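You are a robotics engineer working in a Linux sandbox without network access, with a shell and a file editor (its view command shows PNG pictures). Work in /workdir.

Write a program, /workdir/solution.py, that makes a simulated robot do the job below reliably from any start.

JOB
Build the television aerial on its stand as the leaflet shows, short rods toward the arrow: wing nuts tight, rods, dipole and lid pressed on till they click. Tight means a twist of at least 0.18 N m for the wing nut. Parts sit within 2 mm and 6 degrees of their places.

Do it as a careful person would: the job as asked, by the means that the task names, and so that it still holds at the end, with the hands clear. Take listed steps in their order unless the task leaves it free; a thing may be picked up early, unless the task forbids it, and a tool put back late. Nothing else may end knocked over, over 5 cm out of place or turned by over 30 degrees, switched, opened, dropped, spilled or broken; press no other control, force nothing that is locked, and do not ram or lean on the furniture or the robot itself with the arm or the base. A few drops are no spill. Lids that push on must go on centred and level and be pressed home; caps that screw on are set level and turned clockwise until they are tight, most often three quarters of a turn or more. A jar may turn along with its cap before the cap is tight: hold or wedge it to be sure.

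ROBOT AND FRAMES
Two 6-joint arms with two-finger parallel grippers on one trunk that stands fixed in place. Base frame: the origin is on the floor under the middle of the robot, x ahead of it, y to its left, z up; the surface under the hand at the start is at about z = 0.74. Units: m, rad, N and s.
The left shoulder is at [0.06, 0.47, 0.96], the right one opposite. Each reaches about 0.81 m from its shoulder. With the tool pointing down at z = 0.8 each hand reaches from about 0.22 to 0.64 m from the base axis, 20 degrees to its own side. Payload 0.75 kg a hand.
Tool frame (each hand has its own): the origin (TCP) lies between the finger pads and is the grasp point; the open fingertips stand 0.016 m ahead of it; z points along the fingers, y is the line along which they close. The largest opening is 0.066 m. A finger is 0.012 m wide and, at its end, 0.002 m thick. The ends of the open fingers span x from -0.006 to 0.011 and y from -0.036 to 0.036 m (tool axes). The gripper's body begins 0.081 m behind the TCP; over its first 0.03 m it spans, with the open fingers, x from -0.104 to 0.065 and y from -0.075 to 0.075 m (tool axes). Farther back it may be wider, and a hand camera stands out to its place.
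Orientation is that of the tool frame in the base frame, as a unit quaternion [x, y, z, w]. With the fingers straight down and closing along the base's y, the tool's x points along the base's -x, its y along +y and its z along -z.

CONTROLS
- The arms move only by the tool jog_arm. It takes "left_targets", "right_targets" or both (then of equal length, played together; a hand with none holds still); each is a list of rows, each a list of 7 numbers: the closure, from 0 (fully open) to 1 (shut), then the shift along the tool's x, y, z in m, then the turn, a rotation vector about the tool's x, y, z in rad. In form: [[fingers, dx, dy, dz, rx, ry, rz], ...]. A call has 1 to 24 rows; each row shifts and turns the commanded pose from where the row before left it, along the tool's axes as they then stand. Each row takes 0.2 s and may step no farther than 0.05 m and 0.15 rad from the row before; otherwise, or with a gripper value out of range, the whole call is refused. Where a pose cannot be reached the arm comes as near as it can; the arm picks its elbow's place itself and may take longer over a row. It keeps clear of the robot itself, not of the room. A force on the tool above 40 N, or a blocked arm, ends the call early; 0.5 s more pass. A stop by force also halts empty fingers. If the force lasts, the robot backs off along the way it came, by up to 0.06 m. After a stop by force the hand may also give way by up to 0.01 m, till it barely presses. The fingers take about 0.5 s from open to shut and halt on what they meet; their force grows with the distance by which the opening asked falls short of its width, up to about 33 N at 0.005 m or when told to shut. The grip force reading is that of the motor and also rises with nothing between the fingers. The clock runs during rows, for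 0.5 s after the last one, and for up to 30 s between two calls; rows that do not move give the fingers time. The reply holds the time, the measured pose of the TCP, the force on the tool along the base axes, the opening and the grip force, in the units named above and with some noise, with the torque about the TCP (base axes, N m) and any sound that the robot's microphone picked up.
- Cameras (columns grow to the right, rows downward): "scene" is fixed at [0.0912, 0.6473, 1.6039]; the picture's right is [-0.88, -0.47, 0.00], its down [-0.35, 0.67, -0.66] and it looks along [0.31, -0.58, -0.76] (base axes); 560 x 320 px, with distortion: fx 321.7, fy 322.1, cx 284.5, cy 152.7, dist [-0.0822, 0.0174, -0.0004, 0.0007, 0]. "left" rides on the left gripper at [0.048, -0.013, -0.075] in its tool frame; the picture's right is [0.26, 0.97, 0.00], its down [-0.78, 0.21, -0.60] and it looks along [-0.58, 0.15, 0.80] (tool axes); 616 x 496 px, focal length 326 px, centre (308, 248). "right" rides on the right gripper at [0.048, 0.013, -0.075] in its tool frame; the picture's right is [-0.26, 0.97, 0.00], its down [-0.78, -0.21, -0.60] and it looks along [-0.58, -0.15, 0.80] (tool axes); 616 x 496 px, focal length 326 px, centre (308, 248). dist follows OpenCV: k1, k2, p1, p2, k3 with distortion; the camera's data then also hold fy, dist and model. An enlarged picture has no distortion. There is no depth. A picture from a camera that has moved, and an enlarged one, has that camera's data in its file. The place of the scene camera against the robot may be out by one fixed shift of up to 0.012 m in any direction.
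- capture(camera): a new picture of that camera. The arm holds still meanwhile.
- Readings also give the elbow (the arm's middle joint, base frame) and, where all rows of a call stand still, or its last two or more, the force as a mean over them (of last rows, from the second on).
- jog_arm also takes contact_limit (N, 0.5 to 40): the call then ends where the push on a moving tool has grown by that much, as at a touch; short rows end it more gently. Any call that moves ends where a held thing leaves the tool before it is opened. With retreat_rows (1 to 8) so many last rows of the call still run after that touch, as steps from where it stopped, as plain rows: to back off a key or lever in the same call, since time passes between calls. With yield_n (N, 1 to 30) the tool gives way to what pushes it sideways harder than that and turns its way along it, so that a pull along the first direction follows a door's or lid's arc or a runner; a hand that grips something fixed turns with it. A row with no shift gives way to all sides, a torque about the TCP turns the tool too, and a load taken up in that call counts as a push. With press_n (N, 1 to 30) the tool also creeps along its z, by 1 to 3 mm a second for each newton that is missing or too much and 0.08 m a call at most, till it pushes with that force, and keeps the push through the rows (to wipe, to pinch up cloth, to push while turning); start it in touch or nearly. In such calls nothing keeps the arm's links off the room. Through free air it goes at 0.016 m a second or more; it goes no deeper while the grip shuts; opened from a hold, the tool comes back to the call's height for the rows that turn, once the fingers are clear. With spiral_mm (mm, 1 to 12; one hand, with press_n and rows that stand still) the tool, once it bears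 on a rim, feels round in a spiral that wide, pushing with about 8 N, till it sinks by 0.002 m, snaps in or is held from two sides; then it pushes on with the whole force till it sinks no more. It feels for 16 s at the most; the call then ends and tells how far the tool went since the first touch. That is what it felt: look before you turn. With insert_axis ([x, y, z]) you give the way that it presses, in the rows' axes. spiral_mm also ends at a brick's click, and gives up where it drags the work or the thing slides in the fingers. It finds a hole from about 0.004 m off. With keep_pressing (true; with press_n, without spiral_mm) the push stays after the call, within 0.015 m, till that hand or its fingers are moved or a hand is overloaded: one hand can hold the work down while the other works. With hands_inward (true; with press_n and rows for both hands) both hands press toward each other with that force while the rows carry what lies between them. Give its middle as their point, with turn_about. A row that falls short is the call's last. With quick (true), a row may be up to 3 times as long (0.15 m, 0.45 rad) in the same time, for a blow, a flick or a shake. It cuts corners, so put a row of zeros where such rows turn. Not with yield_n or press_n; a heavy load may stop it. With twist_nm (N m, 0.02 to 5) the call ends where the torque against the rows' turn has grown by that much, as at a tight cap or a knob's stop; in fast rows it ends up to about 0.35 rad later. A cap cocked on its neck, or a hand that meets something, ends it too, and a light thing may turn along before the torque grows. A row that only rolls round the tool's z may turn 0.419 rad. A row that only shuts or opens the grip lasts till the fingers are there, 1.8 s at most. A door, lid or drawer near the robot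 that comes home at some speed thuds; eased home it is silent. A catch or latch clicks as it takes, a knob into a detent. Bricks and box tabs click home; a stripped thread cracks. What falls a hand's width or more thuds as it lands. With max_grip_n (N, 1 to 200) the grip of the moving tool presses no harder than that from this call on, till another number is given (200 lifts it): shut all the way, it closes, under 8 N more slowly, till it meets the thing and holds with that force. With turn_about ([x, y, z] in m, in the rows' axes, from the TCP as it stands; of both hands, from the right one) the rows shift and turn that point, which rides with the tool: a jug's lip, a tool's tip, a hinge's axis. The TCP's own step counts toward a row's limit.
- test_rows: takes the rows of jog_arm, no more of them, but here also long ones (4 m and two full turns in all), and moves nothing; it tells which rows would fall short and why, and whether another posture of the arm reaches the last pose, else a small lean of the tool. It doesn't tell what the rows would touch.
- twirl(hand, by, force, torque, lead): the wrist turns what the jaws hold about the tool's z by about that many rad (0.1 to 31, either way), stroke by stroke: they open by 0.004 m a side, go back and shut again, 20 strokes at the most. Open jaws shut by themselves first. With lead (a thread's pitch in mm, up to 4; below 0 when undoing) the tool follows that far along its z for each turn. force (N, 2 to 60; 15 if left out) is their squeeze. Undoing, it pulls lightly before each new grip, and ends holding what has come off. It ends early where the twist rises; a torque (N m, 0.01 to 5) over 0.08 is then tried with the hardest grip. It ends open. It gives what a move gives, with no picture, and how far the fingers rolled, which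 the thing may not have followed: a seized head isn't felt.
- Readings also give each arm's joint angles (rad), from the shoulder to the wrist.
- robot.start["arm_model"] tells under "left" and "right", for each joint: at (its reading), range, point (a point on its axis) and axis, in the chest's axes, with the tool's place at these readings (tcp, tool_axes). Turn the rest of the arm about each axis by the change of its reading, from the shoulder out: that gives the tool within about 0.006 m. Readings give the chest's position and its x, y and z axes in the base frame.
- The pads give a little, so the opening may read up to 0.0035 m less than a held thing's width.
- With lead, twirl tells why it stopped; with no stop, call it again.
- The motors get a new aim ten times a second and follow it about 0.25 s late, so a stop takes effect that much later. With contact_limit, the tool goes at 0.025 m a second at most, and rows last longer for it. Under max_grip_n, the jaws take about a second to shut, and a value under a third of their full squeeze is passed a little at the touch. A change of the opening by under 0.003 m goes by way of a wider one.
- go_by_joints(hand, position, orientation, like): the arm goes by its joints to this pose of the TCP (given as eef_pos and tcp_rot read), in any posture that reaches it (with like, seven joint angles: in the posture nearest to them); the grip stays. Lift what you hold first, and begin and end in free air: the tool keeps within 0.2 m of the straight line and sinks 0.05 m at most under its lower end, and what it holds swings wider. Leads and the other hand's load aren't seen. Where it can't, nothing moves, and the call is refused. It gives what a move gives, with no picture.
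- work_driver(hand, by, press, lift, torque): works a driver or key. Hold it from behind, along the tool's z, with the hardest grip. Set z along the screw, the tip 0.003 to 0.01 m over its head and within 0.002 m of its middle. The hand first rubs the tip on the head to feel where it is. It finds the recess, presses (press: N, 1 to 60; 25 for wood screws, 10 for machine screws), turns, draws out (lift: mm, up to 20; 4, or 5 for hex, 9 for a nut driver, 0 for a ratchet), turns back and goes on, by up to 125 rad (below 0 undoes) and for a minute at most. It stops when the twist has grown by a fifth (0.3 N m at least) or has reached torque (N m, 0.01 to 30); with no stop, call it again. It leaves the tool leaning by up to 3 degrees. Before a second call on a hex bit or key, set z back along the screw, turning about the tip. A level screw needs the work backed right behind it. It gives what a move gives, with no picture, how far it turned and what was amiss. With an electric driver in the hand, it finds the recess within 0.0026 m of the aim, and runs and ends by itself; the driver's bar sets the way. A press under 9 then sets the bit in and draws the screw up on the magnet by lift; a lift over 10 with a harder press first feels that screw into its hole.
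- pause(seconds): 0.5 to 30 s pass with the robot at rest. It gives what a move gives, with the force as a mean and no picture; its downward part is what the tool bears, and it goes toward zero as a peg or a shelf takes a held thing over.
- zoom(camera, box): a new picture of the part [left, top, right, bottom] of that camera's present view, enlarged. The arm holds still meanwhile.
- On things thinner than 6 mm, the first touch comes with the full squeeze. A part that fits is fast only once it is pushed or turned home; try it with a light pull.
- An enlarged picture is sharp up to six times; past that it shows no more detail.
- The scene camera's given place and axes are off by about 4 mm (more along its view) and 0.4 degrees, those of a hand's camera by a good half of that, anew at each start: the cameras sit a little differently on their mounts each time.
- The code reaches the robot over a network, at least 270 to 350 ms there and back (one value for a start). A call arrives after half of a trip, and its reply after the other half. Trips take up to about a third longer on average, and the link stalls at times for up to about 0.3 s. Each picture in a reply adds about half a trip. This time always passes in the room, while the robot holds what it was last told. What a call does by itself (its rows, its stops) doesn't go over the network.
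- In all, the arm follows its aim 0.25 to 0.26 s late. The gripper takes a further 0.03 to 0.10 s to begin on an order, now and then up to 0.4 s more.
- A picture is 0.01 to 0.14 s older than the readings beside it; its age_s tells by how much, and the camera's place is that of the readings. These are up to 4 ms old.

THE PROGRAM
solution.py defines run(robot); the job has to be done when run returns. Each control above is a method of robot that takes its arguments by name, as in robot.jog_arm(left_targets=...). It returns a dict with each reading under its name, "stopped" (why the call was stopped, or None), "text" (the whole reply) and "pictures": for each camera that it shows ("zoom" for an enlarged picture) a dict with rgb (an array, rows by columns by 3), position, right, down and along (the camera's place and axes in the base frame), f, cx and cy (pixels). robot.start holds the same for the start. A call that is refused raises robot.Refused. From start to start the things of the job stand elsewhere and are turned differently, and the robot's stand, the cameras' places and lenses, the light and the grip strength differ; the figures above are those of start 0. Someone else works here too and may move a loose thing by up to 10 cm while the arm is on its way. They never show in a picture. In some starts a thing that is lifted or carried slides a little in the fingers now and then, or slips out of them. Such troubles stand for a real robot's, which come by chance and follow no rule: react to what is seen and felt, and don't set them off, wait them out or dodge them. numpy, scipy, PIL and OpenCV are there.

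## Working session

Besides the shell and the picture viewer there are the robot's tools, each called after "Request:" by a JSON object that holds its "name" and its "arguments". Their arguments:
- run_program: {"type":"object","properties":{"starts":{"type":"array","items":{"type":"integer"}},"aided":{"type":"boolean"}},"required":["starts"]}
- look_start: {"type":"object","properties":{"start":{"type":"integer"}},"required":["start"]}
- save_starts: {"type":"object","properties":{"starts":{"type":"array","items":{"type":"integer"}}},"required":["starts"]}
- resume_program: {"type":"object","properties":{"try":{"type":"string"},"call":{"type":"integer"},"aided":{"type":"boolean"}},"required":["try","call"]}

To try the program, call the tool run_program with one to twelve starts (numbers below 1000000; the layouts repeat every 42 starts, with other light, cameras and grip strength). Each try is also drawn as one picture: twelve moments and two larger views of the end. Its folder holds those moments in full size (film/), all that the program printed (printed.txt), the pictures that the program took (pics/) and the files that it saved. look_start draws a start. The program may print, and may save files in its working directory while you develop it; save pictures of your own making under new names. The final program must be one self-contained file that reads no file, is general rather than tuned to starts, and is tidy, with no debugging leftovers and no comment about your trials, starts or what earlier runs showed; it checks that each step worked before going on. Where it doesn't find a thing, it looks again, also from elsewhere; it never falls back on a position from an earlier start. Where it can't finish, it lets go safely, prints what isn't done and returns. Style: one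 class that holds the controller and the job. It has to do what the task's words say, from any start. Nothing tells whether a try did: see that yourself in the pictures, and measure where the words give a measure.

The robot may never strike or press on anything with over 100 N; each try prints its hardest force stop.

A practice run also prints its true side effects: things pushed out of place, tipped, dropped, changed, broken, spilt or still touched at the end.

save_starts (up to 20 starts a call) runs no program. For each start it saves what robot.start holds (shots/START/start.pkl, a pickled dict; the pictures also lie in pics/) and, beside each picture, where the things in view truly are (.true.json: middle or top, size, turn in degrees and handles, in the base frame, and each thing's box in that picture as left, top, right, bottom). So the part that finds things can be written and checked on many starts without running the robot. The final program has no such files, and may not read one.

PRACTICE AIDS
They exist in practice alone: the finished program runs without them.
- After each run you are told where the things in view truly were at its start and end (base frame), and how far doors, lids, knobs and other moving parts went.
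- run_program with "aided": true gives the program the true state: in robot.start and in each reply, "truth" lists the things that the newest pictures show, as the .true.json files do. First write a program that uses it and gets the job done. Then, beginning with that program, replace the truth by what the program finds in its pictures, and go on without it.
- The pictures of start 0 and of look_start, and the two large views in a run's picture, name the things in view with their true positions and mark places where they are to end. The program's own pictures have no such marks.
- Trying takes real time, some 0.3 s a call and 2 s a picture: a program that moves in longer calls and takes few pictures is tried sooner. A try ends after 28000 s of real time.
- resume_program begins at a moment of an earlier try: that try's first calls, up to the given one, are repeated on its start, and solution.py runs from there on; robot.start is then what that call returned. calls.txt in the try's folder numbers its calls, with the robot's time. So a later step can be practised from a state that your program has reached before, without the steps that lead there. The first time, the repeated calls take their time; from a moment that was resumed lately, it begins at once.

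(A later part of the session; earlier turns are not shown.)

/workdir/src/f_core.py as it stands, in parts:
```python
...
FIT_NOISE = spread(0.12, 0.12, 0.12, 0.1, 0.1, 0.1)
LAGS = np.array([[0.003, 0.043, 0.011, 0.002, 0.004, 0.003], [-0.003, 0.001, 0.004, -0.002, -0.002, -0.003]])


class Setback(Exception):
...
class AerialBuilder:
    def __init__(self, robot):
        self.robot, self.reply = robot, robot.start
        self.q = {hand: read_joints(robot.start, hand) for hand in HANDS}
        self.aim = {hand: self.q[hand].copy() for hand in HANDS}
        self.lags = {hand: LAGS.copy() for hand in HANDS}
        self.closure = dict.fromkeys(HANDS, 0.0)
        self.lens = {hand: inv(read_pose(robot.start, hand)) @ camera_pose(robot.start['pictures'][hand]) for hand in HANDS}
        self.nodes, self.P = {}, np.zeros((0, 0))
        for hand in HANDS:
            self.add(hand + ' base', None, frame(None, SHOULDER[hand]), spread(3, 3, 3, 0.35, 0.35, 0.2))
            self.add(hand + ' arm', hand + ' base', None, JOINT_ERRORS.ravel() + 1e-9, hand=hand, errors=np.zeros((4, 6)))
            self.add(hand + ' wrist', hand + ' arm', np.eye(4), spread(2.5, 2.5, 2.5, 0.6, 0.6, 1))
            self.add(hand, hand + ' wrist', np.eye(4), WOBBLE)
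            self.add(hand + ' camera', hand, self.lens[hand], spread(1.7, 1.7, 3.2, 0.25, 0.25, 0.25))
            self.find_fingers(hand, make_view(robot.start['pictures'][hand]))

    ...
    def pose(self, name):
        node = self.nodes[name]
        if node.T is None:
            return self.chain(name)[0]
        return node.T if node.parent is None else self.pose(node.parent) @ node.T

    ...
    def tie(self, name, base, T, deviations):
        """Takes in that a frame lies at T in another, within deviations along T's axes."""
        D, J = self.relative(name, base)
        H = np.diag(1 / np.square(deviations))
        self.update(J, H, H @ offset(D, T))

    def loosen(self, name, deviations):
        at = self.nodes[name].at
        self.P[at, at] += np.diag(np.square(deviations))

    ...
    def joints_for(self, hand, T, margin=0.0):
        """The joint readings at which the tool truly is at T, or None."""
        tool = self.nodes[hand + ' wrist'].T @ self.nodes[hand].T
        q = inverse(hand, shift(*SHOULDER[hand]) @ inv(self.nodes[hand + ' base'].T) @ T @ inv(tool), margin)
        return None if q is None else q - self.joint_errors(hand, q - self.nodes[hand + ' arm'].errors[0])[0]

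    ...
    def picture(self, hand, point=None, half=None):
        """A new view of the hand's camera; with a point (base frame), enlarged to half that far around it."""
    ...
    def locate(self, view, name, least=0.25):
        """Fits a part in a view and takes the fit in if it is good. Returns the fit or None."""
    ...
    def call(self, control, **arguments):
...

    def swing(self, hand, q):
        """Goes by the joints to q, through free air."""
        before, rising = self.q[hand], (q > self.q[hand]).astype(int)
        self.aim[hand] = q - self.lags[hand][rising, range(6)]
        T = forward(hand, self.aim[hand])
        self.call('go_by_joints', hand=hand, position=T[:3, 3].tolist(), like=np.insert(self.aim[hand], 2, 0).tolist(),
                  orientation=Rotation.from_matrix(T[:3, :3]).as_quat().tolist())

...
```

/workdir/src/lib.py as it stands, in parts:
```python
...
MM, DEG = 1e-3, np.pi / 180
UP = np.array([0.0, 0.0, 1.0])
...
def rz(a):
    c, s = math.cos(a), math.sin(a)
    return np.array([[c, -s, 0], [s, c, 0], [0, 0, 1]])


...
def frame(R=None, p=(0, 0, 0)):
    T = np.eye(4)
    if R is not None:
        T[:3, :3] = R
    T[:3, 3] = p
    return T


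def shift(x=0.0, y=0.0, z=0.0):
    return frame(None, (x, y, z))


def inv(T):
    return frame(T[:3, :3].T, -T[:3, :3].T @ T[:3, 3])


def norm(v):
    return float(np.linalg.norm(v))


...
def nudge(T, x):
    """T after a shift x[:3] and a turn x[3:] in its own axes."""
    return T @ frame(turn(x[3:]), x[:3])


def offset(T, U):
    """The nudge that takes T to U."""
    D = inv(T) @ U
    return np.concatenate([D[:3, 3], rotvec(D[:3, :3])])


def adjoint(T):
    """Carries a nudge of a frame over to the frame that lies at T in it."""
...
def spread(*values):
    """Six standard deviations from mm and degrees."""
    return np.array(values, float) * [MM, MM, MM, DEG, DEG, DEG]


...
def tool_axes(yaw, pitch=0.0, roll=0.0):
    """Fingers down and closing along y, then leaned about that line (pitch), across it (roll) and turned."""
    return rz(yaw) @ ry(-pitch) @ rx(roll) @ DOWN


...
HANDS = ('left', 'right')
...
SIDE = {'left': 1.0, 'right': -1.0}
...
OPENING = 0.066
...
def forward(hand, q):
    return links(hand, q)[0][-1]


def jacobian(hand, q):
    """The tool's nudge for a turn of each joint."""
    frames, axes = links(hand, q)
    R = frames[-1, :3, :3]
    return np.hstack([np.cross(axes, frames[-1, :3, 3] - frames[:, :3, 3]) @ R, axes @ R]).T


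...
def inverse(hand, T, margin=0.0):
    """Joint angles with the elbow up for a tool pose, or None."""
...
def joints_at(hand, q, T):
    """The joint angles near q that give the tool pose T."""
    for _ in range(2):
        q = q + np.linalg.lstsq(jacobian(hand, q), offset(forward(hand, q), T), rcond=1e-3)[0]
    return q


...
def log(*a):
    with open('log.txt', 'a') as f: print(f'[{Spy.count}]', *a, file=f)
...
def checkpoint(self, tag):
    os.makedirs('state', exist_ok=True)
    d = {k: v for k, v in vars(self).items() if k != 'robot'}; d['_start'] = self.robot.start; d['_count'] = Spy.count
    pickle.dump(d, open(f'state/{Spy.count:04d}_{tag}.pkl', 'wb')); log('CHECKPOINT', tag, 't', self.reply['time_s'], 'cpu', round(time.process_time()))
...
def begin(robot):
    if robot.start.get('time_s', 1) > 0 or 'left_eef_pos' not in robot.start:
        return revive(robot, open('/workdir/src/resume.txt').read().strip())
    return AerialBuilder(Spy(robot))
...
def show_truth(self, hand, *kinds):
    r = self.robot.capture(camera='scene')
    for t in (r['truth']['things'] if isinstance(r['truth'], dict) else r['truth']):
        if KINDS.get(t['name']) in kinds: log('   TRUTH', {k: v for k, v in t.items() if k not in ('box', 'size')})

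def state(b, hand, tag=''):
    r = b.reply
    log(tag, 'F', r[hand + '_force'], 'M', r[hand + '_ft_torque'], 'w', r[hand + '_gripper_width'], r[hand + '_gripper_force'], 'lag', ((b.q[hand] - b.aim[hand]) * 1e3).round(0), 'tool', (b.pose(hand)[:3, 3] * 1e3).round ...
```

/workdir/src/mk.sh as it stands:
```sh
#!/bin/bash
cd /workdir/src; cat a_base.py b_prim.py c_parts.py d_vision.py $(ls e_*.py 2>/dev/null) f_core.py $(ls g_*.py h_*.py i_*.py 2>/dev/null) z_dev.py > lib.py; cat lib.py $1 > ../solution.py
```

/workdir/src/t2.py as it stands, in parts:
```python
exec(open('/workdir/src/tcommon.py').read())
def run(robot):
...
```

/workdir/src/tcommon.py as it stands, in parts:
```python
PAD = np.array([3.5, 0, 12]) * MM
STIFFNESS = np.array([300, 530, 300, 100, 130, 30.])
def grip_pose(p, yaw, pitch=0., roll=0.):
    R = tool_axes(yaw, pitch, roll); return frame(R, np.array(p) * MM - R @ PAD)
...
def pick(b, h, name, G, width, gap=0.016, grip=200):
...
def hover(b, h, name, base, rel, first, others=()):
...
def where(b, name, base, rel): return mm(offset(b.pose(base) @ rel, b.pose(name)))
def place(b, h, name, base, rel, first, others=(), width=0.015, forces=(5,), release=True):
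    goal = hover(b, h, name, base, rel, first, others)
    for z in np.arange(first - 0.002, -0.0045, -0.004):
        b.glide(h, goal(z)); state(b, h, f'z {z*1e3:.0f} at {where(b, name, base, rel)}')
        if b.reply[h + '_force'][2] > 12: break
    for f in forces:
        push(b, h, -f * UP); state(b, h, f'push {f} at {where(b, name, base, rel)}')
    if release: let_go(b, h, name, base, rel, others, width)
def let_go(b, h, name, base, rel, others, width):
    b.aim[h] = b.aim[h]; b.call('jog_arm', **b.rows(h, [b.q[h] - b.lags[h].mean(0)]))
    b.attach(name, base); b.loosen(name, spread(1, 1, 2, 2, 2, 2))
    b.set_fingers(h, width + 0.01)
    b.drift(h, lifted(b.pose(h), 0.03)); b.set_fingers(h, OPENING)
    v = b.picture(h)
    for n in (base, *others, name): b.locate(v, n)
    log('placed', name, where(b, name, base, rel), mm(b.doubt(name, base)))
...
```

```bash
cd /workdir; cat > tmp/an.py <<'E'
exec(open('/workdir/src/lib.py').read())
for run in ('014_start2','014_start5'):
    out=pickle.load(open(f'/workdir/runs/{run}/log.pkl','rb'))
    prev=None
    for i,(h,tag,q,aim,qg,r) in enumerate(out[:27]+out[108:126]):
        if prev is not None and qg is not None and run=='014_start2':
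            e=(forward(h,q)[:3,3]-forward(h,qg)[:3,3])*1e3
            print(h,tag,'daim',((aim-prev[1])*1e3).round(0),'dq',((q-prev[0])*1e3).round(0),'lag',((q-aim)*1e3).round(0),'err',e.round(1))
        prev=(q,aim)
E
python tmp/an.py
```

```text
left 15 daim [ -4.   1.  67.   1. -72.   7.] dq [ -1.  -4.  62.   1. -67.   8.] lag [ 3. 45.  7.  1.  3. -0.] err [-0.6 -1.1  0. ]
left 10 daim [ -2.  47.  12.  -1. -12.   0.] dq [ -2.  -0.  26.  -1. -27.  -0.] lag [  3.  -3.  21.   0. -12.  -0.] err [-0.3  0.8 -2.7]
left 6 daim [ 5.  1.  4.  1. -8.  6.] dq [ 2.  3.  1. -2. -1.  4.] lag [-1. -1. 18. -2. -4. -3.] err [-0.4  1.1 -0.5]
left 3 daim [  8.  -0.  18.   1. -16.   3.] dq [ 9.  3.  6.  2. -7.  8.] lag [ 0.  2.  6. -2.  4.  2.] err [-1.  -1.1 -0.7]
left 1 daim [ -9. -10.   4.  -1.  -6.  -5.] dq [-5. -0.  4. -0. -5. -5.] lag [ 4. 11.  6. -1.  5.  2.] err [-0.6 -0.7  0.3]
left 1 daim [ -0.  15. -15.   0.   8.  -4.] dq [-2.  4. -0. -0. -2. -1.] lag [ 3.  1. 20. -1. -5.  5.] err [-0.9  0.7 -1.9]
left 1 daim [ -2. -49.  17.   1.  -4.   1.] dq [-3. -0. -2.  1.  7. -4.] lag [ 2. 49.  1. -1.  6. -1.] err [-0.   0.5 -1.2]
left -4 daim [  5.   2.  17.  -2. -23.   5.] dq [  2.  -1.   6.  -1. -14.   4.] lag [ -1.  47. -10.  -1.  14.  -2.] err [ 1.2 -1.3  2.7]
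left 15 daim [  1.  -0.  72.   1. -70.   2.] dq [  0.   0.  54.   1. -55.  -3.] lag [-0. 49. -6. -2. 11.  4.] err [ 0.4 -0.  -0.3]
left 10 daim [  2.  27.   5.  -1. -15.  12.] dq [ -0.  -0.  22.  -0. -27.   2.] lag [-2. 23. 12. -1. -1. -7.] err [-0.1  0.8 -1.8]
left 6 daim [ -4. -20.  19.   0. -15.  -4.] dq [ -1.  -0.  11.   1. -10.  -0.] lag [ 1. 42.  3. -0.  5. -4.] err [-0.1 -0.1 -0.8]
left 3 daim [-0. 42.  2. -1. -5.  1.] dq [-1.  1.  6. -4. -6.  2.] lag [ 0.  2.  7. -3.  4. -2.] err [ 0.1  1.2 -0.3]
left 1 daim [  6. -46.  15.   0. -12.   6.] dq [  4.   0.  10.   5. -12.   4.] lag [-3. 48.  2.  1.  4. -4.] err [ 0.5 -0.4 -1.4]
left 1 daim [-10.  27. -17.  -1.   8.  -9.] dq [-5. -1.  1. -0. -1. -4.] lag [ 3. 19. 20.  2. -6.  2.] err [-0.8  0.2 -1.1]
left 1 daim [ 9. 21. -1. -1.  4.  3.] dq [ 4.  6. -6. -4.  5.  5.] lag [-2.  4. 15. -1. -5.  4.] err [-0.7  0.2 -2.2]
left -4 daim [-10. -31.  22.   3. -21.  -3.] dq [-4.  0. -5.  0.  1. -3.] lag [  5.  35. -12.  -4.  17.   4.] err [ 0.7 -0.8  4.3]
left 15 daim [  1.  50.  60.  -4. -65.   9.] dq [ -1.   5.  43.  -2. -54.   1.] lag [-4.  1.  0.  3.  5. -7.] err [1.2 0.7 0.4]
left 10 daim [  3. -46.  19.  -1. -17.  -0.] dq [ 2. -1. 11. -1. -7.  3.] lag [-5. 47. -7.  3. 15. -4.] err [1.3 0.4 2.2]
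left 6 daim [ -0.   0.  13.  -0. -16.  -0.] dq [  3.  -2.  21.  -1. -25.   4.] lag [-3. 45.  1.  2.  5.  0.] err [-0.2 -1.5  0.9]
left 3 daim [-0. 48.  1. -0. -3.  4.] dq [-1. 14.  2. -2. -5.  0.] lag [-3. 10.  2. -0.  4. -3.] err [ 1.1  0.2 -3.8]
left 1 daim [  1. -38.  -1.   2.  -3.   3.] dq [ 1.  1. -2.  3. -0.  2.] lag [-3. 49.  1.  1.  7. -4.] err [-0.2  0.  -1.7]
left 1 daim [-13.  -8.  16.  -1.  -7. -13.] dq [-10.  -4.  10.   2.  -6.  -9.] lag [ 0. 52. -5.  4.  8.  0.] err [ 1.5  0.2 -2.5]
left 1 daim [ 14.   7. -22.  -1.   4.  12.] dq [  9.  -2. -11.  -2.   3.  11.] lag [-4. 44.  6.  3.  6. -2.] err [ 0.5 -0.9  1.8]
left -4 daim [ -6.  10.  24.  -1. -17.  -7.] dq [ -4.  -0.  20.  -0. -20. -11.] lag [-2. 34.  1.  3.  3. -6.] err [1.3 0.2 1.2]
right 15 daim [  4.  54.  58.   1. -68.  -2.] dq [ -1.  16.  39.   7. -57.  -8.] lag [-3.  8. -8.  1. 11.  2.] err [ 2.  -0.1 -1. ]
right 10 daim [  7. -44.  14.  -2. -17.   3.] dq [ 5.  1.  4. -0. -8. -5.] lag [ -6.  53. -18.   3.  20.  -6.] err [2.4 1.5 2.7]
right 6 daim [ -1.  -0.  13.  -1. -13.  -2.] dq [  3.  -4.  16.  -4. -17.   3.] lag [ -1.  49. -15.   0.  15.  -1.] err [1.8 2.8 4.2]
right 3 daim [-12.   4.   6.   6.  -9.  -7.] dq [ -7.  -1.  11.   2. -11.  -7.] lag [  4.  44. -10.  -4.  13.  -1.] err [2.1 1.  4.7]
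right 1 daim [  7.  60. -25.   1.   7.   7.] dq [ 0. 25. -9.  2. -2.  9.] lag [-3.  9.  7. -2.  3.  0.] err [ 1.3 -0.7 -3.8]
right 1 daim [ -9. -56.  26.  -0. -12. -12.] dq [ -2. -21.  15.   0.  -7.  -1.] lag [ 4. 45. -5. -2.  9. 10.] err [1.7 1.5 2.6]
right 1 daim [  0.  50. -13.  -0.   8.  -0.] dq [-1. 11.  2. -0.  1. -9.] lag [ 3.  6. 10. -2.  1.  1.] err [-0.5 -0.6 -3.8]
right -4 daim [ 10. -43.  21.   0. -17.   6.] dq [ 4. -3.  7.  3. -8.  2.] lag [-3. 46. -4.  0.  9. -3.] err [-0.2  0.7  1.1]
right 15 daim [ -4.  53.  58.   4. -64.  -9.] dq [ -0.  21.  22.  -1. -43.   0.] lag [  3.  10. -10.  -5.  11.   8.] err [1.6 2.1 0.6]
right 10 daim [-4.  5.  1.  2. -9.  2.] dq [-3.  6.  2.  7. -7. -6.] lag [ 4. 10. -8. -0. 13.  1.] err [1.  1.2 2.1]
right 6 daim [ -0. -34.  11.  -1. -13.  -2.] dq [ -2.   0.  11.   0. -12.  -2.] lag [ 2. 44. -9.  1. 13.  0.] err [1.5 0.7 3. ]
right 3 daim [  8. -12.  28.  -1. -15.   7.] dq [  0.  -9.  29.   0. -16.  -0.] lag [-6. 47. -8.  3. 12. -7.] err [ 1.5 -1.1  1.8]
right 1 daim [  1.  62. -26.  -0.   1.  -1.] dq [  3.  23. -10.  -5.  -8.   5.] lag [-3.  9.  8. -1.  3. -1.] err [ 0.7 -0.5 -5. ]
right 1 daim [ -0. -49.   8.   2.  -4.  -8.] dq [ 0. -9. -1.  5.  1. -8.] lag [-3. 49. -2.  2.  9. -1.] err [1.  1.3 0.2]
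right 1 daim [-4. -8. 19. -2. -4.  6.] dq [ 0. -9.  9. -1. -0.  4.] lag [  1.  48. -12.   3.  13.  -3.] err [1.3 1.8 2. ]
right -4 daim [ -5.  51.  -6.   3.  -8. -12.] dq [ -3.   8.   8.  -1. -16.  -2.] lag [ 4.  5.  2. -2.  4.  7.] err [0.5 1.  0.6]
```

```bash
cd /workdir; cat > tmp/an.py <<'E'
exec(open('/workdir/src/lib.py').read())
out=pickle.load(open(f'/workdir/runs/013_start4/log.pkl','rb'))
for m,tag,lag,r in out[:15]+out[30:48]:
    print(m,tag,(lag*1e3).round(0), (np.array(r['left_eef_pos'])*1e3).round(1), r['time_s'])
print(out[0][3]['text'])
E
python tmp/an.py
```

```text
tiny top [ -2.  15. -10.  -0.  13.  -6.] [460.4 120.9 950.1] 4.5
tiny pre [ -2.  13. -13.   2.  14.  -6.] [460.7 120.4 937.1] 6.0
tiny end [ -2.  13. -13.   2.  14.  -6.] [460.6 120.7 936. ] 8.4
tiny top [-2. 22. -2.  1.  6. -3.] [460.  121.4 943.6] 11.1
tiny pre [-2. 14. -3.  1.  6. -2.] [460.  121.1 933.5] 12.5
tiny end [-2. 14. -3.  1.  6. -2.] [459.5 121.3 932.9] 15.0
tiny top [-1. 23. -4.  0.  6. -3.] [460.  120.6 943.9] 17.6
tiny pre [-1. 14. -3.  1.  6. -5.] [459.7 120.7 933.6] 19.1
tiny end [-1. 14. -3.  1.  6. -5.] [459.7 121.1 933. ] 21.5
tiny top [-1. 23. -4. -0.  8. -5.] [459.8 121.2 943.7] 24.1
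tiny pre [-1. 14. -4.  1.  6. -4.] [460.  120.8 933.7] 25.6
tiny end [-1. 14. -1.  1.  4. -3.] [459.6 121.  932.4] 28.0
tiny top [-1. 23. -9.  1.  8. -5.] [460.6 120.3 945.2] 30.8
tiny pre [-1. 14. -4.  1.  8. -3.] [459.7 120.8 933.7] 32.3
tiny end [-1. 14. -4.  1.  8. -3.] [459.6 120.9 933. ] 34.7
zero top [ -1.  27. -25.   0.  19.  -5.] [461.6 119.2 948.1] 69.7
zero pre [ -1.  18. -18.   0.  13.  -6.] [461.4 119.6 935.8] 71.1
zero end [ -1.  18. -18.   0.  13.  -6.] [461.3 119.9 934.7] 73.6
zero top [ -1.  27. -17.   0.  12.  -3.] [461.4 119.7 945.6] 76.3
zero pre [ -1.  18. -14.   0.  10.  -6.] [461.1 119.8 934.4] 77.7
zero end [ -2.  19. -11.   1.   8.  -6.] [461.1 120.1 933.2] 80.1
zero top [ -2.  28. -19.   0.  13.  -4.] [461.9 119.4 946.1] 82.7
zero pre [ -2.  20. -25.   1.  17.  -7.] [462.3 119.1 936.8] 84.1
zero end [ -2.  20. -21.   1.  15.  -7.] [462.1 119.5 936. ] 86.5
zero top [ -2.  29. -25.   0.  17.  -5.] [462.4 119.4 947.3] 89.3
zero pre [ -2.  20. -18.   1.  12.  -6.] [461.6 119.6 934.6] 90.8
zero end [ -2.  20. -18.   1.  12.  -6.] [461.4 120.3 933.7] 93.2
zero top [ -2.  29. -19.  -0.  15.  -4.] [461.4 120.2 945.2] 95.9
zero pre [ -2.  20. -18.   1.  14.  -6.] [461.4 119.9 934.7] 97.3
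zero end [ -2.  20. -18.   1.  14.  -6.] [461.2 119.9 933.7] 99.8
zero top [ -1.  30. -16.  -0.  14.  -3.] [461.  120.2 943.8] 102.5
zero pre [ -2.  20. -18.   1.  13.  -6.] [461.6 119.7 934.6] 103.9
zero end [ -2.  20. -18.   1.  13.  -6.] [461.1 120.  933.6] 106.3
time_s: 4.5
left_eef_pos: [0.4604, 0.1209, 0.9501]
left_tcp_rot: [0.151, 0.986, -0.006, 0.067]
left_force: [1.8, -1.5, 2.7]
left_ft_torque: [0.12, 0.07, 0.0]
left_gripper_width: 0.066
left_gripper_force: 0.1
left_joint angles: [0.742, 0.559, 0.0, 1.127, -0.066, 1.337, 0.449]
left_elbow: [0.2159, 0.3287, 1.1841]
right_eef_pos: [0.3196, -0.1536, 1.0321]
right_tcp_rot: [0.0, 1.0, -0.003, -0.004]
right_force: [-0.2, -0.1, 0.6]
right_ft_torque: [0.0, -0.02, -0.03]
right_gripper_width: 0.066
right_gripper_force: 0.0
right_joint angles: [0.883, 0.178, 0.0, 1.436, 0.002, 1.538, 0.883]
right_elbow: [0.13, -0.3835, 1.2441]
left joints allow a turn about the tool's z of: [3.491, -2.618]
chest position: [-0.0001, -0.0002, 0.96]
chest axes: [[1.0, 0.0, 0.0], [0.0, 1.0, 0.0], [0.0, 0.0, 1.0]]
```

```bash
cd /workdir/src; python - <<'E'
s=open('f_core.py').read()
s=s.replace("""LAGS = np.array([[0.003, 0.043, 0.011, 0.002, 0.004, 0.003], [-0.003, 0.001, 0.004, -0.002, -0.002, -0.003]])
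""","""SAG = np.array([0, 0.025, 0.004, 0, 0.002, 0])
PLAY = np.array([0.0024, 0.019, 0.006, 0.0015, 0.003, 0.0024])
STIFFNESS = np.array([300.0, 530, 300, 100, 130, 30])
PAD = np.array([3.5, 0, 12]) * MM
""")
s=s.replace("        self.lags = {hand: LAGS.copy() for hand in HANDS}\n","        self.play = {hand: np.zeros(6) for hand in HANDS}\n")
i=s.index("    def swing(self"); 
s=s[:i]+'''    def command(self, hand, aim):
        """Notes a new aim of the motors, and how far it takes up the play that friction leaves each joint."""
        self.play[hand] = np.clip(self.play[hand] + aim - self.aim[hand], -PLAY, PLAY)
        self.aim[hand] = np.array(aim)

    def swing(self, hand, q):
        """Goes by the joints to q, through free air."""
        self.command(hand, q - SAG + np.clip(q - self.q[hand], -PLAY, PLAY))
        T = forward(hand, self.aim[hand])
        self.call('go_by_joints', hand=hand, position=T[:3, 3].tolist(), like=np.insert(self.aim[hand], 2, 0).tolist(),
                  orientation=Rotation.from_matrix(T[:3, :3]).as_quat().tolist())

    def rows(self, hand, aims, closure=None):
        """Rows for jog_arm that take the commanded joints through the given ones."""
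        if closure is not None:
            self.closure[hand] = float(np.clip(closure, 0, 1))
        rows, T = [], forward(hand, self.aim[hand])
        for q in aims:
            step = offset(T, forward(hand, q)).round(4)
            rows.append([self.closure[hand], *step.tolist()])
            T = nudge(T, step)
            self.command(hand, joints_at(hand, np.array(q), T))
        return {hand + '_targets': rows}

    def aims_along(self, hand, path):
        """What to command so that the joints follow a path in spite of their friction."""
        aims, aim, play, last = [], self.aim[hand], self.play[hand], self.q[hand]
        for q in path:
            take_up = (np.sign(q - last) * PLAY - play) * np.minimum(np.abs(q - last) / 0.0015, 1)
            if abs(take_up[1]) > 0.012:
                aims.append(aim + 0.8 * take_up)
            aim, play, last = aim + take_up + q - last, play + take_up, q
            aims.append(aim)
        return aims

    def line(self, hand, goal, pace):
        """Joint readings along the straight line from the tool's true pose to the goal.

        The shoulder has the most friction: where it would hardly turn, the other joints stand in for it."""
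        start = self.pose(hand)
        way = offset(start, goal)
        count = int(np.ceil(max(norm(way[:3]) / pace, norm(way[3:]) / 0.08, 1e-6)))
        path = [self.joints_for(hand, nudge(start, way * (k + 1) / count)) for k in range(count)]
        if any(q is None for q in path):
            raise Setback('out of reach')
        turns = np.array(path)[:, 1] - self.q[hand][1]
        if np.abs(turns).max() < 0.014:
            J = np.diag([1, 1, 1, 0.01, 0.01, 0.01]) @ adjoint(shift(*PAD)) @ jacobian(hand, path[-1])
            instead = np.insert(np.linalg.lstsq(np.delete(J, 1, 1), J[:, 1], rcond=None)[0], 1, -1)
            path = [q + instead * amount for q, amount in zip(path, turns)]
        return path

    def follow(self, hand, path, closure=None, **options):
        """Takes the joints along a path; False if the move was stopped."""
        aims = self.aims_along(hand, path)
        for k in range(0, len(aims), 24):
            if self.call('jog_arm', **self.rows(hand, aims[k:k + 24], closure), **options)['stopped']:
                return False
        return True

    def glide(self, hand, goal, pace=0.012, closure=None, **options):
        """Moves the tool straight to its goal, pace metres a row."""
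        return self.follow(hand, self.line(hand, goal, pace), closure, **options)

    def set_fingers(self, hand, width, **options):
        self.call('jog_arm', **self.rows(hand, [self.aim[hand]], 1 - width / OPENING), **options)
'''
open('f_core.py','w').write(s)
t=open('tcommon.py').read().replace('b.drift','b.glide')
t=t.replace("PAD = np.array([3.5, 0, 12]) * MM\nSTIFFNESS = np.array([300, 530, 300, 100, 130, 30.])\n","")
t=t.replace("b.aim[h] = b.aim[h]; b.call('jog_arm', **b.rows(h, [b.q[h] - b.lags[h].mean(0)]))","b.call('jog_arm', **b.rows(h, [b.q[h] - SAG]))")
open('tcommon.py','w').write(t)
E
cat > t5.py <<'E'
def run(robot):
    b = begin(robot); out = []; rng = np.random.default_rng(1)
    for h, T0 in (('left', frame(tool_axes(-0.3, 0.15), [0.46, 0.12, 0.95])), ('left', frame(tool_axes(1., 0.), [0.42, 0.3, 0.93])), ('right', frame(tool_axes(0.8, 0.3), [0.5, -0.15, 0.94])), ('right', frame(tool_axes(-1, 0.), [0.33, -0.35, 0.9]))):
        b.swing(h, inverse(h, shift(z=0.03) @ T0))
        for rep in range(4):
            b.glide(h, shift(z=0.035) @ T0, 0.02)
            for z in (15, 10, 6, 3, 3, 3, -4):
                G = shift(*rng.normal(0, 0.001, 2), z * MM) @ T0
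                b.glide(h, G); P = shift(*PAD)
                out.append((h, z, ((b.pose(h) @ P)[:3, 3] - (G @ P)[:3, 3]) / MM, norm(offset(G, b.pose(h))[3:]) / DEG))
        b.swing(h, inverse(h, frame(tool_axes(0), [0.35, 0.42 * SIDE[h], 1.05])))
    E = np.array([np.r_[o[2], o[3]] for o in out]).reshape(4, 4, 7, 4)
    for k in range(4): print(np.sqrt((E[k, :, :, :2] ** 2).sum(2).mean(0)).round(1), np.sqrt((E[k, :, :, 2] ** 2).mean(0)).round(1), E[k, :, :, 3].max().round(1))
E
./mk.sh t5.py
```

```text
(no output)
```

Request:
{"name": "run_program", "arguments": {"starts": [2,5], "aided": true}}

```text
start 2: the program ran to its end; ended at 160 s after 136 calls; force stops 0; side effects: none; picture: runs/015_start2/film.png
truly, at the start (base frame, m): aerial stand middle [0.46, 0.115, 0.803], turned -90.0 degrees; aerial boom middle [0.285, 0.113, 0.761], turned -90.0 degrees; boom clamp middle [0.337, 0.207, 0.753], turned -95.0 degrees; reflector bracket middle [0.355, 0.33, 0.793], turned -90.0 degrees; balun board middle [0.585, 0.104, 0.757], turned -14.0 degrees; wing nut middle [0.542, 0.171, 0.756], turned -105.0 degrees; wing nut middle [0.588, 0.338, 0.756], turned 28.0 degrees; wing nut middle [0.416, 0.372, 0.756], turned 33.0 degrees; folded dipole middle [0.355, -0.03, 0.761], turned 0.0 degrees; dipole lid middle [0.578, -0.057, 0.759], turned -175.0 degrees; reflector rod middle [0.406, 0.58, 0.751], turned -90.0 degrees; reflector rod middle [0.466, 0.525, 0.758], turned 96.0 degrees; reflector rod middle [0.445, 0.441, 0.758], turned -90.0 degrees; long director rod middle [0.34, -0.211, 0.758], turned -90.0 degrees; long director rod middle [0.614, -0.214, 0.751], turned -3.0 degrees; medium director rod middle [0.36, -0.251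, 0.758], turned -94.0 degrees
truly, at the end (base frame, m): aerial stand middle [0.46, 0.115, 0.803], turned -90.0 degrees; aerial boom middle [0.285, 0.113, 0.761], turned -90.0 degrees; boom clamp middle [0.337, 0.207, 0.753], turned -95.0 degrees; reflector bracket middle [0.355, 0.33, 0.793], turned -90.0 degrees; balun board middle [0.585, 0.104, 0.757], turned -14.0 degrees; wing nut middle [0.542, 0.171, 0.756], turned -105.0 degrees; wing nut middle [0.588, 0.338, 0.756], turned 28.0 degrees; wing nut middle [0.416, 0.372, 0.756], turned 33.0 degrees; folded dipole middle [0.355, -0.03, 0.761], turned 0.0 degrees; dipole lid middle [0.578, -0.057, 0.759], turned -175.0 degrees; reflector rod middle [0.406, 0.58, 0.751], turned -90.0 degrees; reflector rod middle [0.466, 0.525, 0.758], turned 96.0 degrees; reflector rod middle [0.445, 0.441, 0.758], turned -90.0 degrees; long director rod middle [0.34, -0.211, 0.758], turned -90.0 degrees; long director rod middle [0.614, -0.214, 0.751], turned -3.0 degrees; medium director rod middle [0.36, -0.251, 0.758], turned -94.0 degrees
[1.5 0.8 1.1 0.9 1.  0.9 0.7] [2.8 0.9 2.  0.6 1.7 0.5 2.2] 0.8
[1.3 0.5 0.7 0.8 0.7 0.6 1.3] [1.  0.9 0.9 0.6 1.  0.8 1.3] 1.2
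[1.7 1.7 0.8 0.9 0.8 1.  1.3] [3.4 1.7 3.  1.4 1.6 1.  2.2] 1.4
[1.7 1.1 0.4 0.4 1.2 1.  1.7] [2.1 0.2 0.8 0.8 0.7 0.4 1.6] 1.3

start 5: the program ran to its end; ended at 156 s after 136 calls; force stops 0; side effects: none; picture: runs/015_start5/film.png
truly, at the start (base frame, m): aerial stand middle [0.46, 0.015, 0.803], turned -90.0 degrees; aerial boom middle [0.285, 0.013, 0.761], turned -90.0 degrees; boom clamp middle [0.542, 0.095, 0.753], turned -77.0 degrees; reflector bracket middle [0.355, 0.231, 0.793], turned -90.0 degrees; balun board middle [0.576, -0.063, 0.757], turned 146.0 degrees; wing nut middle [0.372, 0.05, 0.756], turned 38.0 degrees; wing nut middle [0.513, 0.28, 0.756], turned -81.0 degrees; wing nut middle [0.543, 0.463, 0.756], turned 4.0 degrees; folded dipole middle [0.355, -0.13, 0.761], turned 0.0 degrees; dipole lid middle [0.397, -0.505, 0.752], turned -150.0 degrees; reflector rod middle [0.445, 0.435, 0.758], turned -90.0 degrees; reflector rod middle [0.445, 0.388, 0.758], turned -90.0 degrees; reflector rod middle [0.445, 0.341, 0.758], turned -90.0 degrees; long director rod middle [0.314, -0.471, 0.751], turned 176.0 degrees; long director rod middle [0.575, -0.406, 0.758], turned -93.0 degrees; medium director rod middle [0.553, -0.268, 0.758], turned -83.0 degrees
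truly, at the end (base frame, m): aerial stand middle [0.46, 0.015, 0.803], turned -90.0 degrees; aerial boom middle [0.285, 0.013, 0.761], turned -90.0 degrees; boom clamp middle [0.542, 0.095, 0.753], turned -77.0 degrees; reflector bracket middle [0.355, 0.231, 0.793], turned -90.0 degrees; balun board middle [0.576, -0.063, 0.757], turned 146.0 degrees; wing nut middle [0.372, 0.05, 0.756], turned 38.0 degrees; wing nut middle [0.513, 0.28, 0.756], turned -81.0 degrees; wing nut middle [0.543, 0.463, 0.756], turned 4.0 degrees; folded dipole middle [0.355, -0.13, 0.761], turned 0.0 degrees; dipole lid middle [0.397, -0.505, 0.752], turned -150.0 degrees; reflector rod middle [0.445, 0.435, 0.758], turned -90.0 degrees; reflector rod middle [0.445, 0.388, 0.758], turned -90.0 degrees; reflector rod middle [0.445, 0.341, 0.758], turned -90.0 degrees; long director rod middle [0.314, -0.471, 0.751], turned 176.0 degrees; long director rod middle [0.575, -0.406, 0.758], turned -93.0 degrees; medium director rod middle [0.553, -0.268, 0.758], turned -83.0 degrees
[0.8 0.7 0.4 0.9 1.1 0.9 0.9] [2.1 2.  2.3 2.4 2.  1.9 1.6] 0.6
[1.2 0.8 0.7 0.8 0.8 1.  1.3] [1.2 0.5 1.2 0.7 0.9 0.9 2.1] 1.2
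[1.  1.5 0.8 1.2 0.9 1.4 1.1] [3.7 1.4 0.8 0.5 1.5 0.5 1.9] 1.2
[0.8 0.6 0.9 1.1 0.7 0.7 1. ] [1.2 0.6 0.9 0.6 0.6 0.6 1.8] 1.1
```

```bash
cd /workdir/src; cat > t6.py <<'E'
exec(open('/workdir/src/tcommon.py').read())
def wiggle(b, h, radius=0.0015, n=8, sink=0.0):
    J = np.diag([1, 1, 1, 0.01, 0.01, 0.01]) @ adjoint(shift(*PAD)) @ jacobian(h, b.q[h]); R = b.pose(h)[:3, :3]
    path = []
    for k in range(n + 1):
        a = 2 * np.pi * k / (n - 1); d = np.array([np.cos(a), np.sin(a), 0]) * radius * (k < n) - UP * sink * min(1, (k + 1) / 3)
        path.append(b.q[h] + np.insert(np.linalg.lstsq(np.delete(J, 1, 1), np.r_[R.T @ d, 0, 0, 0], rcond=None)[0], 1, 0))
    b.follow(h, path)
def stroke(b, h, A, angle, sink, closure=None, **o):
    T = b.pose(h); n = int(np.ceil(abs(angle) / 0.14))
    path = [b.joints_for(h, A @ frame(rz(-angle * k / n), (0, 0, -sink * k / n)) @ inv(A) @ T) for k in range(1, n + 1)]
    turns = np.array(path)[:, 1] - b.q[h][1]
    if np.abs(turns).max() < 0.03:
        out = []
        for q, amount in zip(path, turns):
            J = np.diag([1, 1, 1, 0.01, 0.01, 0.01]) @ adjoint(shift(*PAD)) @ jacobian(h, q)
            out.append(q + amount * np.insert(np.linalg.lstsq(np.delete(J, 1, 1), J[:, 1], rcond=None)[0], 1, -1))
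        path = out
    return b.follow(h, path, closure, **o)
def run(robot):
    b = start(robot); h = 'left'
    if not hasattr(b, 'stage'):
        pick(b, h, 'boom', grip_pose([13, 0, 8], 0.), 0.015)
        place(b, h, 'boom', 'stand', shift(-0.0101, 0, 0.0858), 0.0262); b.tie('boom', 'stand', shift(-0.0101, 0, 0.0858), spread(.4, .4, .2, .5, .2, .6))
        pick(b, h, 'clamp', grip_pose([0, 0, 8], 0.), 0.022)
        place(b, h, 'clamp', 'boom', shift(0, 0, 0.006), 0.0112, ('stand',), 0.022); b.stage = 1; b.checkpoint('clamp')
        pick(b, h, 'nut 2', grip_pose([0, 0, 11], np.pi / 2), 0.032); b.checkpoint('nut held')
        best = min(np.arange(0, 6.28, 0.05), key=lambda a: abs(((q := b.joints_for(h, b.pose('boom') @ frame(rz(a), (-0.025, 0, 0.024)) @ inv(b.nodes['nut 2'].T))) is None) * 100 or q[5] - 1.6))
        b.rel = frame(rz(best), (-0.025, 0, 0.018))
        goal = hover(b, h, 'nut 2', 'boom', b.rel, 0.0072, ('clamp', 'stand')); b.checkpoint('hover')
        b.glide(h, goal(0.005)); state(b, h, f'down {where(b, "nut 2", "boom", b.rel)}'); show_truth(b, h, 'nut')
        wiggle(b, h, sink=0.002); state(b, h, f'wiggled {where(b, "nut 2", "boom", b.rel)}'); show_truth(b, h, 'nut')
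        b.loosen('nut 2', spread(1, 1, 1, 3, 3, 3)); v = b.picture(h)
        for n in ('clamp', 'boom', 'nut 2'): b.locate(v, n)
        log('at', where(b, 'nut 2', 'boom', b.rel)); b.checkpoint('nut set')
    A = b.pose('boom') @ shift(-0.025, 0, 0.018)
    for k in range(6):
        log('q', b.q[h])
        ok = stroke(b, h, A, np.pi, 0.001, twist_nm=0.25); state(b, h, f'stroke {k} {ok}'); show_truth(b, h, 'nut')
        T = b.pose(h)
        b.set_fingers(h, 0.05); stroke(b, h, A, -np.pi, 0.0); state(b, h, 'back'); show_truth(b, h, 'nut')
        b.set_fingers(h, 0); state(b, h, 'gripped')
    b.picture(h)
E
./mk.sh t6.py
```

```text
(no output)
```

Request:
{"name": "run_program", "arguments": {"starts": [2], "aided": true}}

```text
start 2: the program ran to its end; ended at 215 s after 138 calls; force stops 0; side effects: none; picture: runs/016_start2/film.png
truly, at the start (base frame, m): aerial stand middle [0.46, 0.115, 0.803], turned -90.0 degrees; aerial boom middle [0.285, 0.113, 0.761], turned -90.0 degrees; boom clamp middle [0.337, 0.207, 0.753], turned -95.0 degrees; reflector bracket middle [0.355, 0.33, 0.793], turned -90.0 degrees; balun board middle [0.585, 0.104, 0.757], turned -14.0 degrees; wing nut middle [0.542, 0.171, 0.756], turned -105.0 degrees; wing nut middle [0.588, 0.338, 0.756], turned 28.0 degrees; wing nut middle [0.416, 0.372, 0.756], turned 33.0 degrees; folded dipole middle [0.355, -0.03, 0.761], turned 0.0 degrees; dipole lid middle [0.578, -0.057, 0.759], turned -175.0 degrees; reflector rod middle [0.406, 0.58, 0.751], turned -90.0 degrees; reflector rod middle [0.466, 0.525, 0.758], turned 96.0 degrees; reflector rod middle [0.445, 0.441, 0.758], turned -90.0 degrees; long director rod middle [0.34, -0.211, 0.758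], turned -90.0 degrees; long director rod middle [0.614, -0.214, 0.751], turned -3.0 degrees; medium director rod middle [0.36, -0.251, 0.758], turned -94.0 degrees
truly, at the end (base frame, m): aerial stand middle [0.46, 0.115, 0.803], turned -90.0 degrees; aerial boom middle [0.461, 0.112, 0.846], turned -90.0 degrees; boom clamp middle [0.461, 0.126, 0.844], turned -90.0 degrees; reflector bracket middle [0.355, 0.33, 0.793], turned -90.0 degrees; balun board middle [0.585, 0.104, 0.757], turned -14.0 degrees; wing nut middle [0.542, 0.171, 0.756], turned -105.0 degrees; wing nut middle [0.402, 0.096, 0.753], turned 57.0 degrees; wing nut middle [0.416, 0.372, 0.756], turned 33.0 degrees; folded dipole middle [0.355, -0.03, 0.761], turned 0.0 degrees; dipole lid middle [0.578, -0.057, 0.759], turned -175.0 degrees; reflector rod middle [0.406, 0.58, 0.751], turned -90.0 degrees; reflector rod middle [0.466, 0.525, 0.758], turned 96.0 degrees; reflector rod middle [0.445, 0.441, 0.758], turned -90.0 degrees; long director rod middle [0.34, -0.211, 0.758], turned -90.0 degrees; medium director rod middle [0.36, -0.251, 0.758], turned -94.0 degrees; medium director rod middle [0.516, -0.405, 0.751], turned 130.0 degrees
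```

```bash
cd /workdir/runs/016_start2; cat printed.txt | tail -5; sed -n '/CHECKPOINT clamp/,$p' log.txt | grep -v "0.542, 0.171\|0.416, 0.372" | cut -c1-230
```

```text
[66] CHECKPOINT clamp t 81.2 cpu 6
[70]   fit nut 2 ok score 0.55 odd 3.6 share 1.00 away [ 0.1 -1.6  2.1 -0.9 -1.1 -0.3]
[72]   fit nut 2 ok score 0.54 odd 1.0 share 1.00 away [-0.5  0.2  0.1 -0.1 -0.5 -0.1]
[74] grasp error [ 0.6  0.6 -1.6  0.2  0.2 -0.1]
[75] gripped F [-6.7, 1.9, 1.4] M [0.01, -0.13, -0.01] w 0.0307 33.2 lag [3. 8. 8. 0. 2. 2.] tool [586.5 340.4 771.5]
[76] lifted F [-0.7, 0.0, -3.1] M [-0.02, -0.15, -0.03] w 0.0307 33.4 lag [ 1. 49. 18.  0. -7. -0.] tool [584.8 341.  807. ]
[77]   fit nut 2 ok score 0.45 odd 1.8 share 1.00 away [ 1.1  0.8  0.4  0.5 -1.9 -0. ]
[77] in hand [ 1.6 -0.4 -1.2 -1.7  0.7 -0.1] [0.2 0.3 0.4 0.5 0.6 0.4]
[77] CHECKPOINT nut held t 96.6 cpu 7
[81]   fit nut 2 ok score 0.39 odd 0.2 share 1.00 away [ 0.   0.1  0.   0.4 -0.2  0. ]
[81]   fit boom ok score 0.70 odd 1.8 share 0.13 away [ 0.  -1.7  0.7  0.   0.2 -0.4]
[81]   fit clamp ok score 0.76 odd 7.5 share 0.92 away [ 2.7  0.4  1.6 -0.1 -0.3  0.3]
[81]   fit stand ok score 0.47 odd 7.5 share 0.63 away [-0.5  0.3 -0.8 -0.1 -0.  -0. ]
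[83]   fit nut 2 ok score 0.37 odd 0.4 share 1.00 away [-0.1 -0.  -0.  -0.2  0.3  0.1]
[83]   fit boom ok score 0.71 odd 3.0 share 0.20 away [ 0.6 -0.3 -0.4  0.1 -0.   0. ]
[83]   fit clamp ok score 0.70 odd 1.8 share 0.88 away [-0.  -0.   0.3  0.1 -0.4  0.1]
[83]   fit stand ok score 0.51 odd 5.2 share 0.59 away [-0.5  0.2 -0.7 -0.   0.2  0. ]
[85]   fit nut 2 ok score 0.37 odd 0.6 share 1.00 away [ 0.  -0.1  0.  -0.2  0.1  0. ]
[85]   fit boom ok score 0.76 odd 1.5 share 0.19 away [ 0.2 -0.2 -0.2  0.  -0.1 -0.1]
[85]   fit clamp ok score 0.66 odd 2.2 share 0.84 away [ 0.1  0.   0.2  0.  -0.3  0.1]
[85]   fit stand ok score 0.56 odd 3.1 share 0.56 away [-0.3  0.1 -0.5  0.   0.1 -0. ]
[85]    settle [-1.1 -1.1 -0.5] [-0.3 -0.2  0.1]
[86]    settle [ 1.5 -0.7  0.3] [-0.2 -0.2 -0. ]
[87]    settle [ 1.2 -0.5  0.4] [-0.3  0.3  0. ]
[88] doubt [0.3 0.3 0.4 0.4 0.5 0.3]
[88] CHECKPOINT hover t 109.9 cpu 8
[89] down [ 2.7  0.3  5.2 -0.  -1.7  0.1] F [5.4, -3.4, 7.1] M [0.07, 0.14, 0.07] w 0.0304 33.0 lag [-3.  9. -1. -0. -2. -1.] tool [463.6 151.  880.9]
[90]    TRUTH {'name': 'wing nut', 'centre': [0.463, 0.147, 0.868], 'yaw': -36.0, 'tilt': 5, 'foot_top_z': [0.857, 0.879]}
[91] wiggled [ 0.8  0.   3.4  0.1 -1.3  0.1] F [-4.3, 3.1, 0.2] M [-0.11, -0.11, 0.02] w 0.0299 33.2 lag [-2. 10. -1. -1.  3. -0.] tool [462.  151.8 879. ]
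[92]    TRUTH {'name': 'wing nut', 'centre': [0.462, 0.148, 0.867], 'yaw': -36.0, 'tilt': 10, 'foot_top_z': [0.855, 0.88]}
[93]   fit clamp ok score 0.61 odd 3.9 share 0.86 away [ 0.1 -0.1 -0.   0.1 -0.4  0.2]
[93]   fit boom ok score 0.78 odd 0.6 share 0.16 away [-0.   0.  -0.  -0.  -0.  -0.1]
[93]   fit nut 2 ok score 0.38 odd 23.0 share 0.99 away [-2.4  0.4  2.4 -0.5 10.3 -0.8]
[93] at [-0.3  0.8  5.7 -0.3  9.1 -0.7]
[93] CHECKPOINT nut set t 114.1 cpu 9
[93] q [ 0.69  0.63  1.24 -0.03  1.23  1.59]
[94] stroke 0 True F [6.1, -5.1, 2.0] M [0.14, 0.27, 0.02] w 0.0301 33.4 lag [ 5.  8. -0.  2.  0.  9.] tool [455.6 148.7 878.8]
[95]    TRUTH {'name': 'wing nut', 'centre': [0.459, 0.151, 0.867], 'yaw': 144.0, 'tilt': 10, 'foot_top_z': [0.855, 0.88]}
[97] back F [-3.3, 3.9, 0.4] M [-0.07, -0.04, 0.02] w 0.0505 0.0 lag [ 1.  9. 11.  0. -4. -6.] tool [466.1 150.2 876.8]
[98]    TRUTH {'name': 'wing nut', 'centre': [0.402, 0.096, 0.753], 'yaw': 57.0, 'tilt': 121, 'foot_top_z': [0.742, 0.764]}
[99] gripped F [-0.3, 1.1, 1.0] M [0.05, 0.05, 0.0] w 0.0003 25.9 lag [ 1.  9. 11.  0. -4. -6.] tool [466.1 150.2 876.8]
[99] q [ 0.69  0.62  1.26 -0.03  1.19  1.58]
[100] stroke 1 True F [1.3, -1.5, 1.1] M [-0.09, -0.02, 0.01] w 0.0003 25.9 lag [-0. 11.  8.  5. -9.  1.] tool [453.1 150.  873.9]
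[101]    TRUTH {'name': 'wing nut', 'centre': [0.402, 0.096, 0.753], 'yaw': 57.0, 'tilt': 121, 'foot_top_z': [0.742, 0.764]}
[103] back F [-0.1, -0.1, 1.7] M [0.13, 0.16, -0.01] w 0.05 0.0 lag [ -2.   9.   5.   3.   4. -11.] tool [462.1 130.2 876.8]
[104]    TRUTH {'name': 'wing nut', 'centre': [0.402, 0.096, 0.753], 'yaw': 57.0, 'tilt': 121, 'foot_top_z': [0.742, 0.764]}
[105] gripped F [-0.9, -0.2, 1.3] M [0.09, 0.13, 0.02] w 0.0001 20.5 lag [-1.  9.  6.  0.  2. -3.] tool [462.2 130.1 876.5]
[105] q [ 0.72  0.62  1.27 -0.01  1.13  1.61]
[107] stroke 2 True F [-5.7, 4.3, -0.4] M [-0.09, -0.13, -0.01] w 0.0001 20.5 lag [ 2.  5. 11.  3. -2.  1.] tool [460.3 170.5 879. ]
[108]    TRUTH {'name': 'wing nut', 'centre': [0.402, 0.096, 0.753], 'yaw': 57.0, 'tilt': 121, 'foot_top_z': [0.742, 0.764]}
[111] back F [-5.2, 4.2, 0.4] M [0.0, 0.02, 0.0] w 0.0502 0.1 lag [-2.  7. 11.  5.  2. -8.] tool [457.7 128.8 878.3]
[112]    TRUTH {'name': 'wing nut', 'centre': [0.402, 0.096, 0.753], 'yaw': 57.0, 'tilt': 121, 'foot_top_z': [0.742, 0.764]}
[113] gripped F [-3.8, 2.6, 1.3] M [0.13, 0.09, -0.01] w 0.0 25.8 lag [-2.  7. 10.  2.  1. -3.] tool [458.3 128.7 878.2]
[113] q [ 0.72  0.62  1.27 -0.    1.14  1.61]
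[115] stroke 3 True F [-5.2, 4.2, -0.1] M [0.1, 0.09, 0.02] w 0.0 26.3 lag [ 0.  6.  9. -2.  2.  6.] tool [462.9 175.1 878. ]
[116]    TRUTH {'name': 'wing nut', 'centre': [0.402, 0.096, 0.753], 'yaw': 57.0, 'tilt': 121, 'foot_top_z': [0.742, 0.764]}
[119] back F [-4.3, 4.2, 0.0] M [0.1, 0.12, 0.01] w 0.0501 0.0 lag [-2.  4. 15. -1.  3. -7.] tool [455.4 126.1 877.6]
[120]    TRUTH {'name': 'wing nut', 'centre': [0.402, 0.096, 0.753], 'yaw': 57.0, 'tilt': 121, 'foot_top_z': [0.742, 0.764]}
[121] gripped F [-5.7, 5.0, -0.6] M [-0.02, -0.04, 0.04] w 0.0 26.1 lag [-2.  7.  9. -2.  3. -5.] tool [456.7 125.2 877.9]
[121] q [0.73 0.62 1.28 0.   1.13 1.61]
[123] stroke 4 True F [-6.1, 5.4, 0.1] M [-0.11, -0.07, 0.07] w 0.0 25.8 lag [ 1.  7.  5. -3.  3.  9.] tool [464.6 176.9 878. ]
[124]    TRUTH {'name': 'wing nut', 'centre': [0.402, 0.096, 0.753], 'yaw': 57.0, 'tilt': 121, 'foot_top_z': [0.742, 0.764]}
[127] back F [-5.5, 4.0, -0.2] M [-0.01, 0.02, 0.02] w 0.0499 0.0 lag [-4.  7.  9.  7.  3. -9.] tool [454.6 125.1 877.1]
[128]    TRUTH {'name': 'wing nut', 'centre': [0.402, 0.096, 0.753], 'yaw': 57.0, 'tilt': 121, 'foot_top_z': [0.742, 0.764]}
[129] gripped F [-5.4, 3.7, 0.4] M [-0.01, 0.04, 0.03] w 0.0 20.9 lag [-4.  7.  9.  7.  3. -9.] tool [454.6 125.1 877.1]
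[129] q [0.73 0.61 1.28 0.01 1.12 1.61]
[131] stroke 5 True F [-6.2, 5.5, -0.1] M [-0.04, -0.12, 0.05] w 0.0 19.7 lag [-1.  3. 14.  3. -2.  2.] tool [466.3 177.2 876.9]
[132]    TRUTH {'name': 'wing nut', 'centre': [0.402, 0.096, 0.753], 'yaw': 57.0, 'tilt': 121, 'foot_top_z': [0.742, 0.764]}
[135] back F [-4.9, 5.7, -0.2] M [0.06, 0.16, -0.01] w 0.0499 0.0 lag [-2.  8.  7. -1.  6. -2.] tool [453.7 123.3 876.5]
[136]    TRUTH {'name': 'wing nut', 'centre': [0.402, 0.096, 0.753], 'yaw': 57.0, 'tilt': 121, 'foot_top_z': [0.742, 0.764]}
[137] gripped F [-4.1, 4.2, 0.2] M [-0.03, 0.02, 0.01] w 0.0003 23.5 lag [-1.  9.  5. -2.  5.  3.] tool [454.1 122.8 876.3]
```

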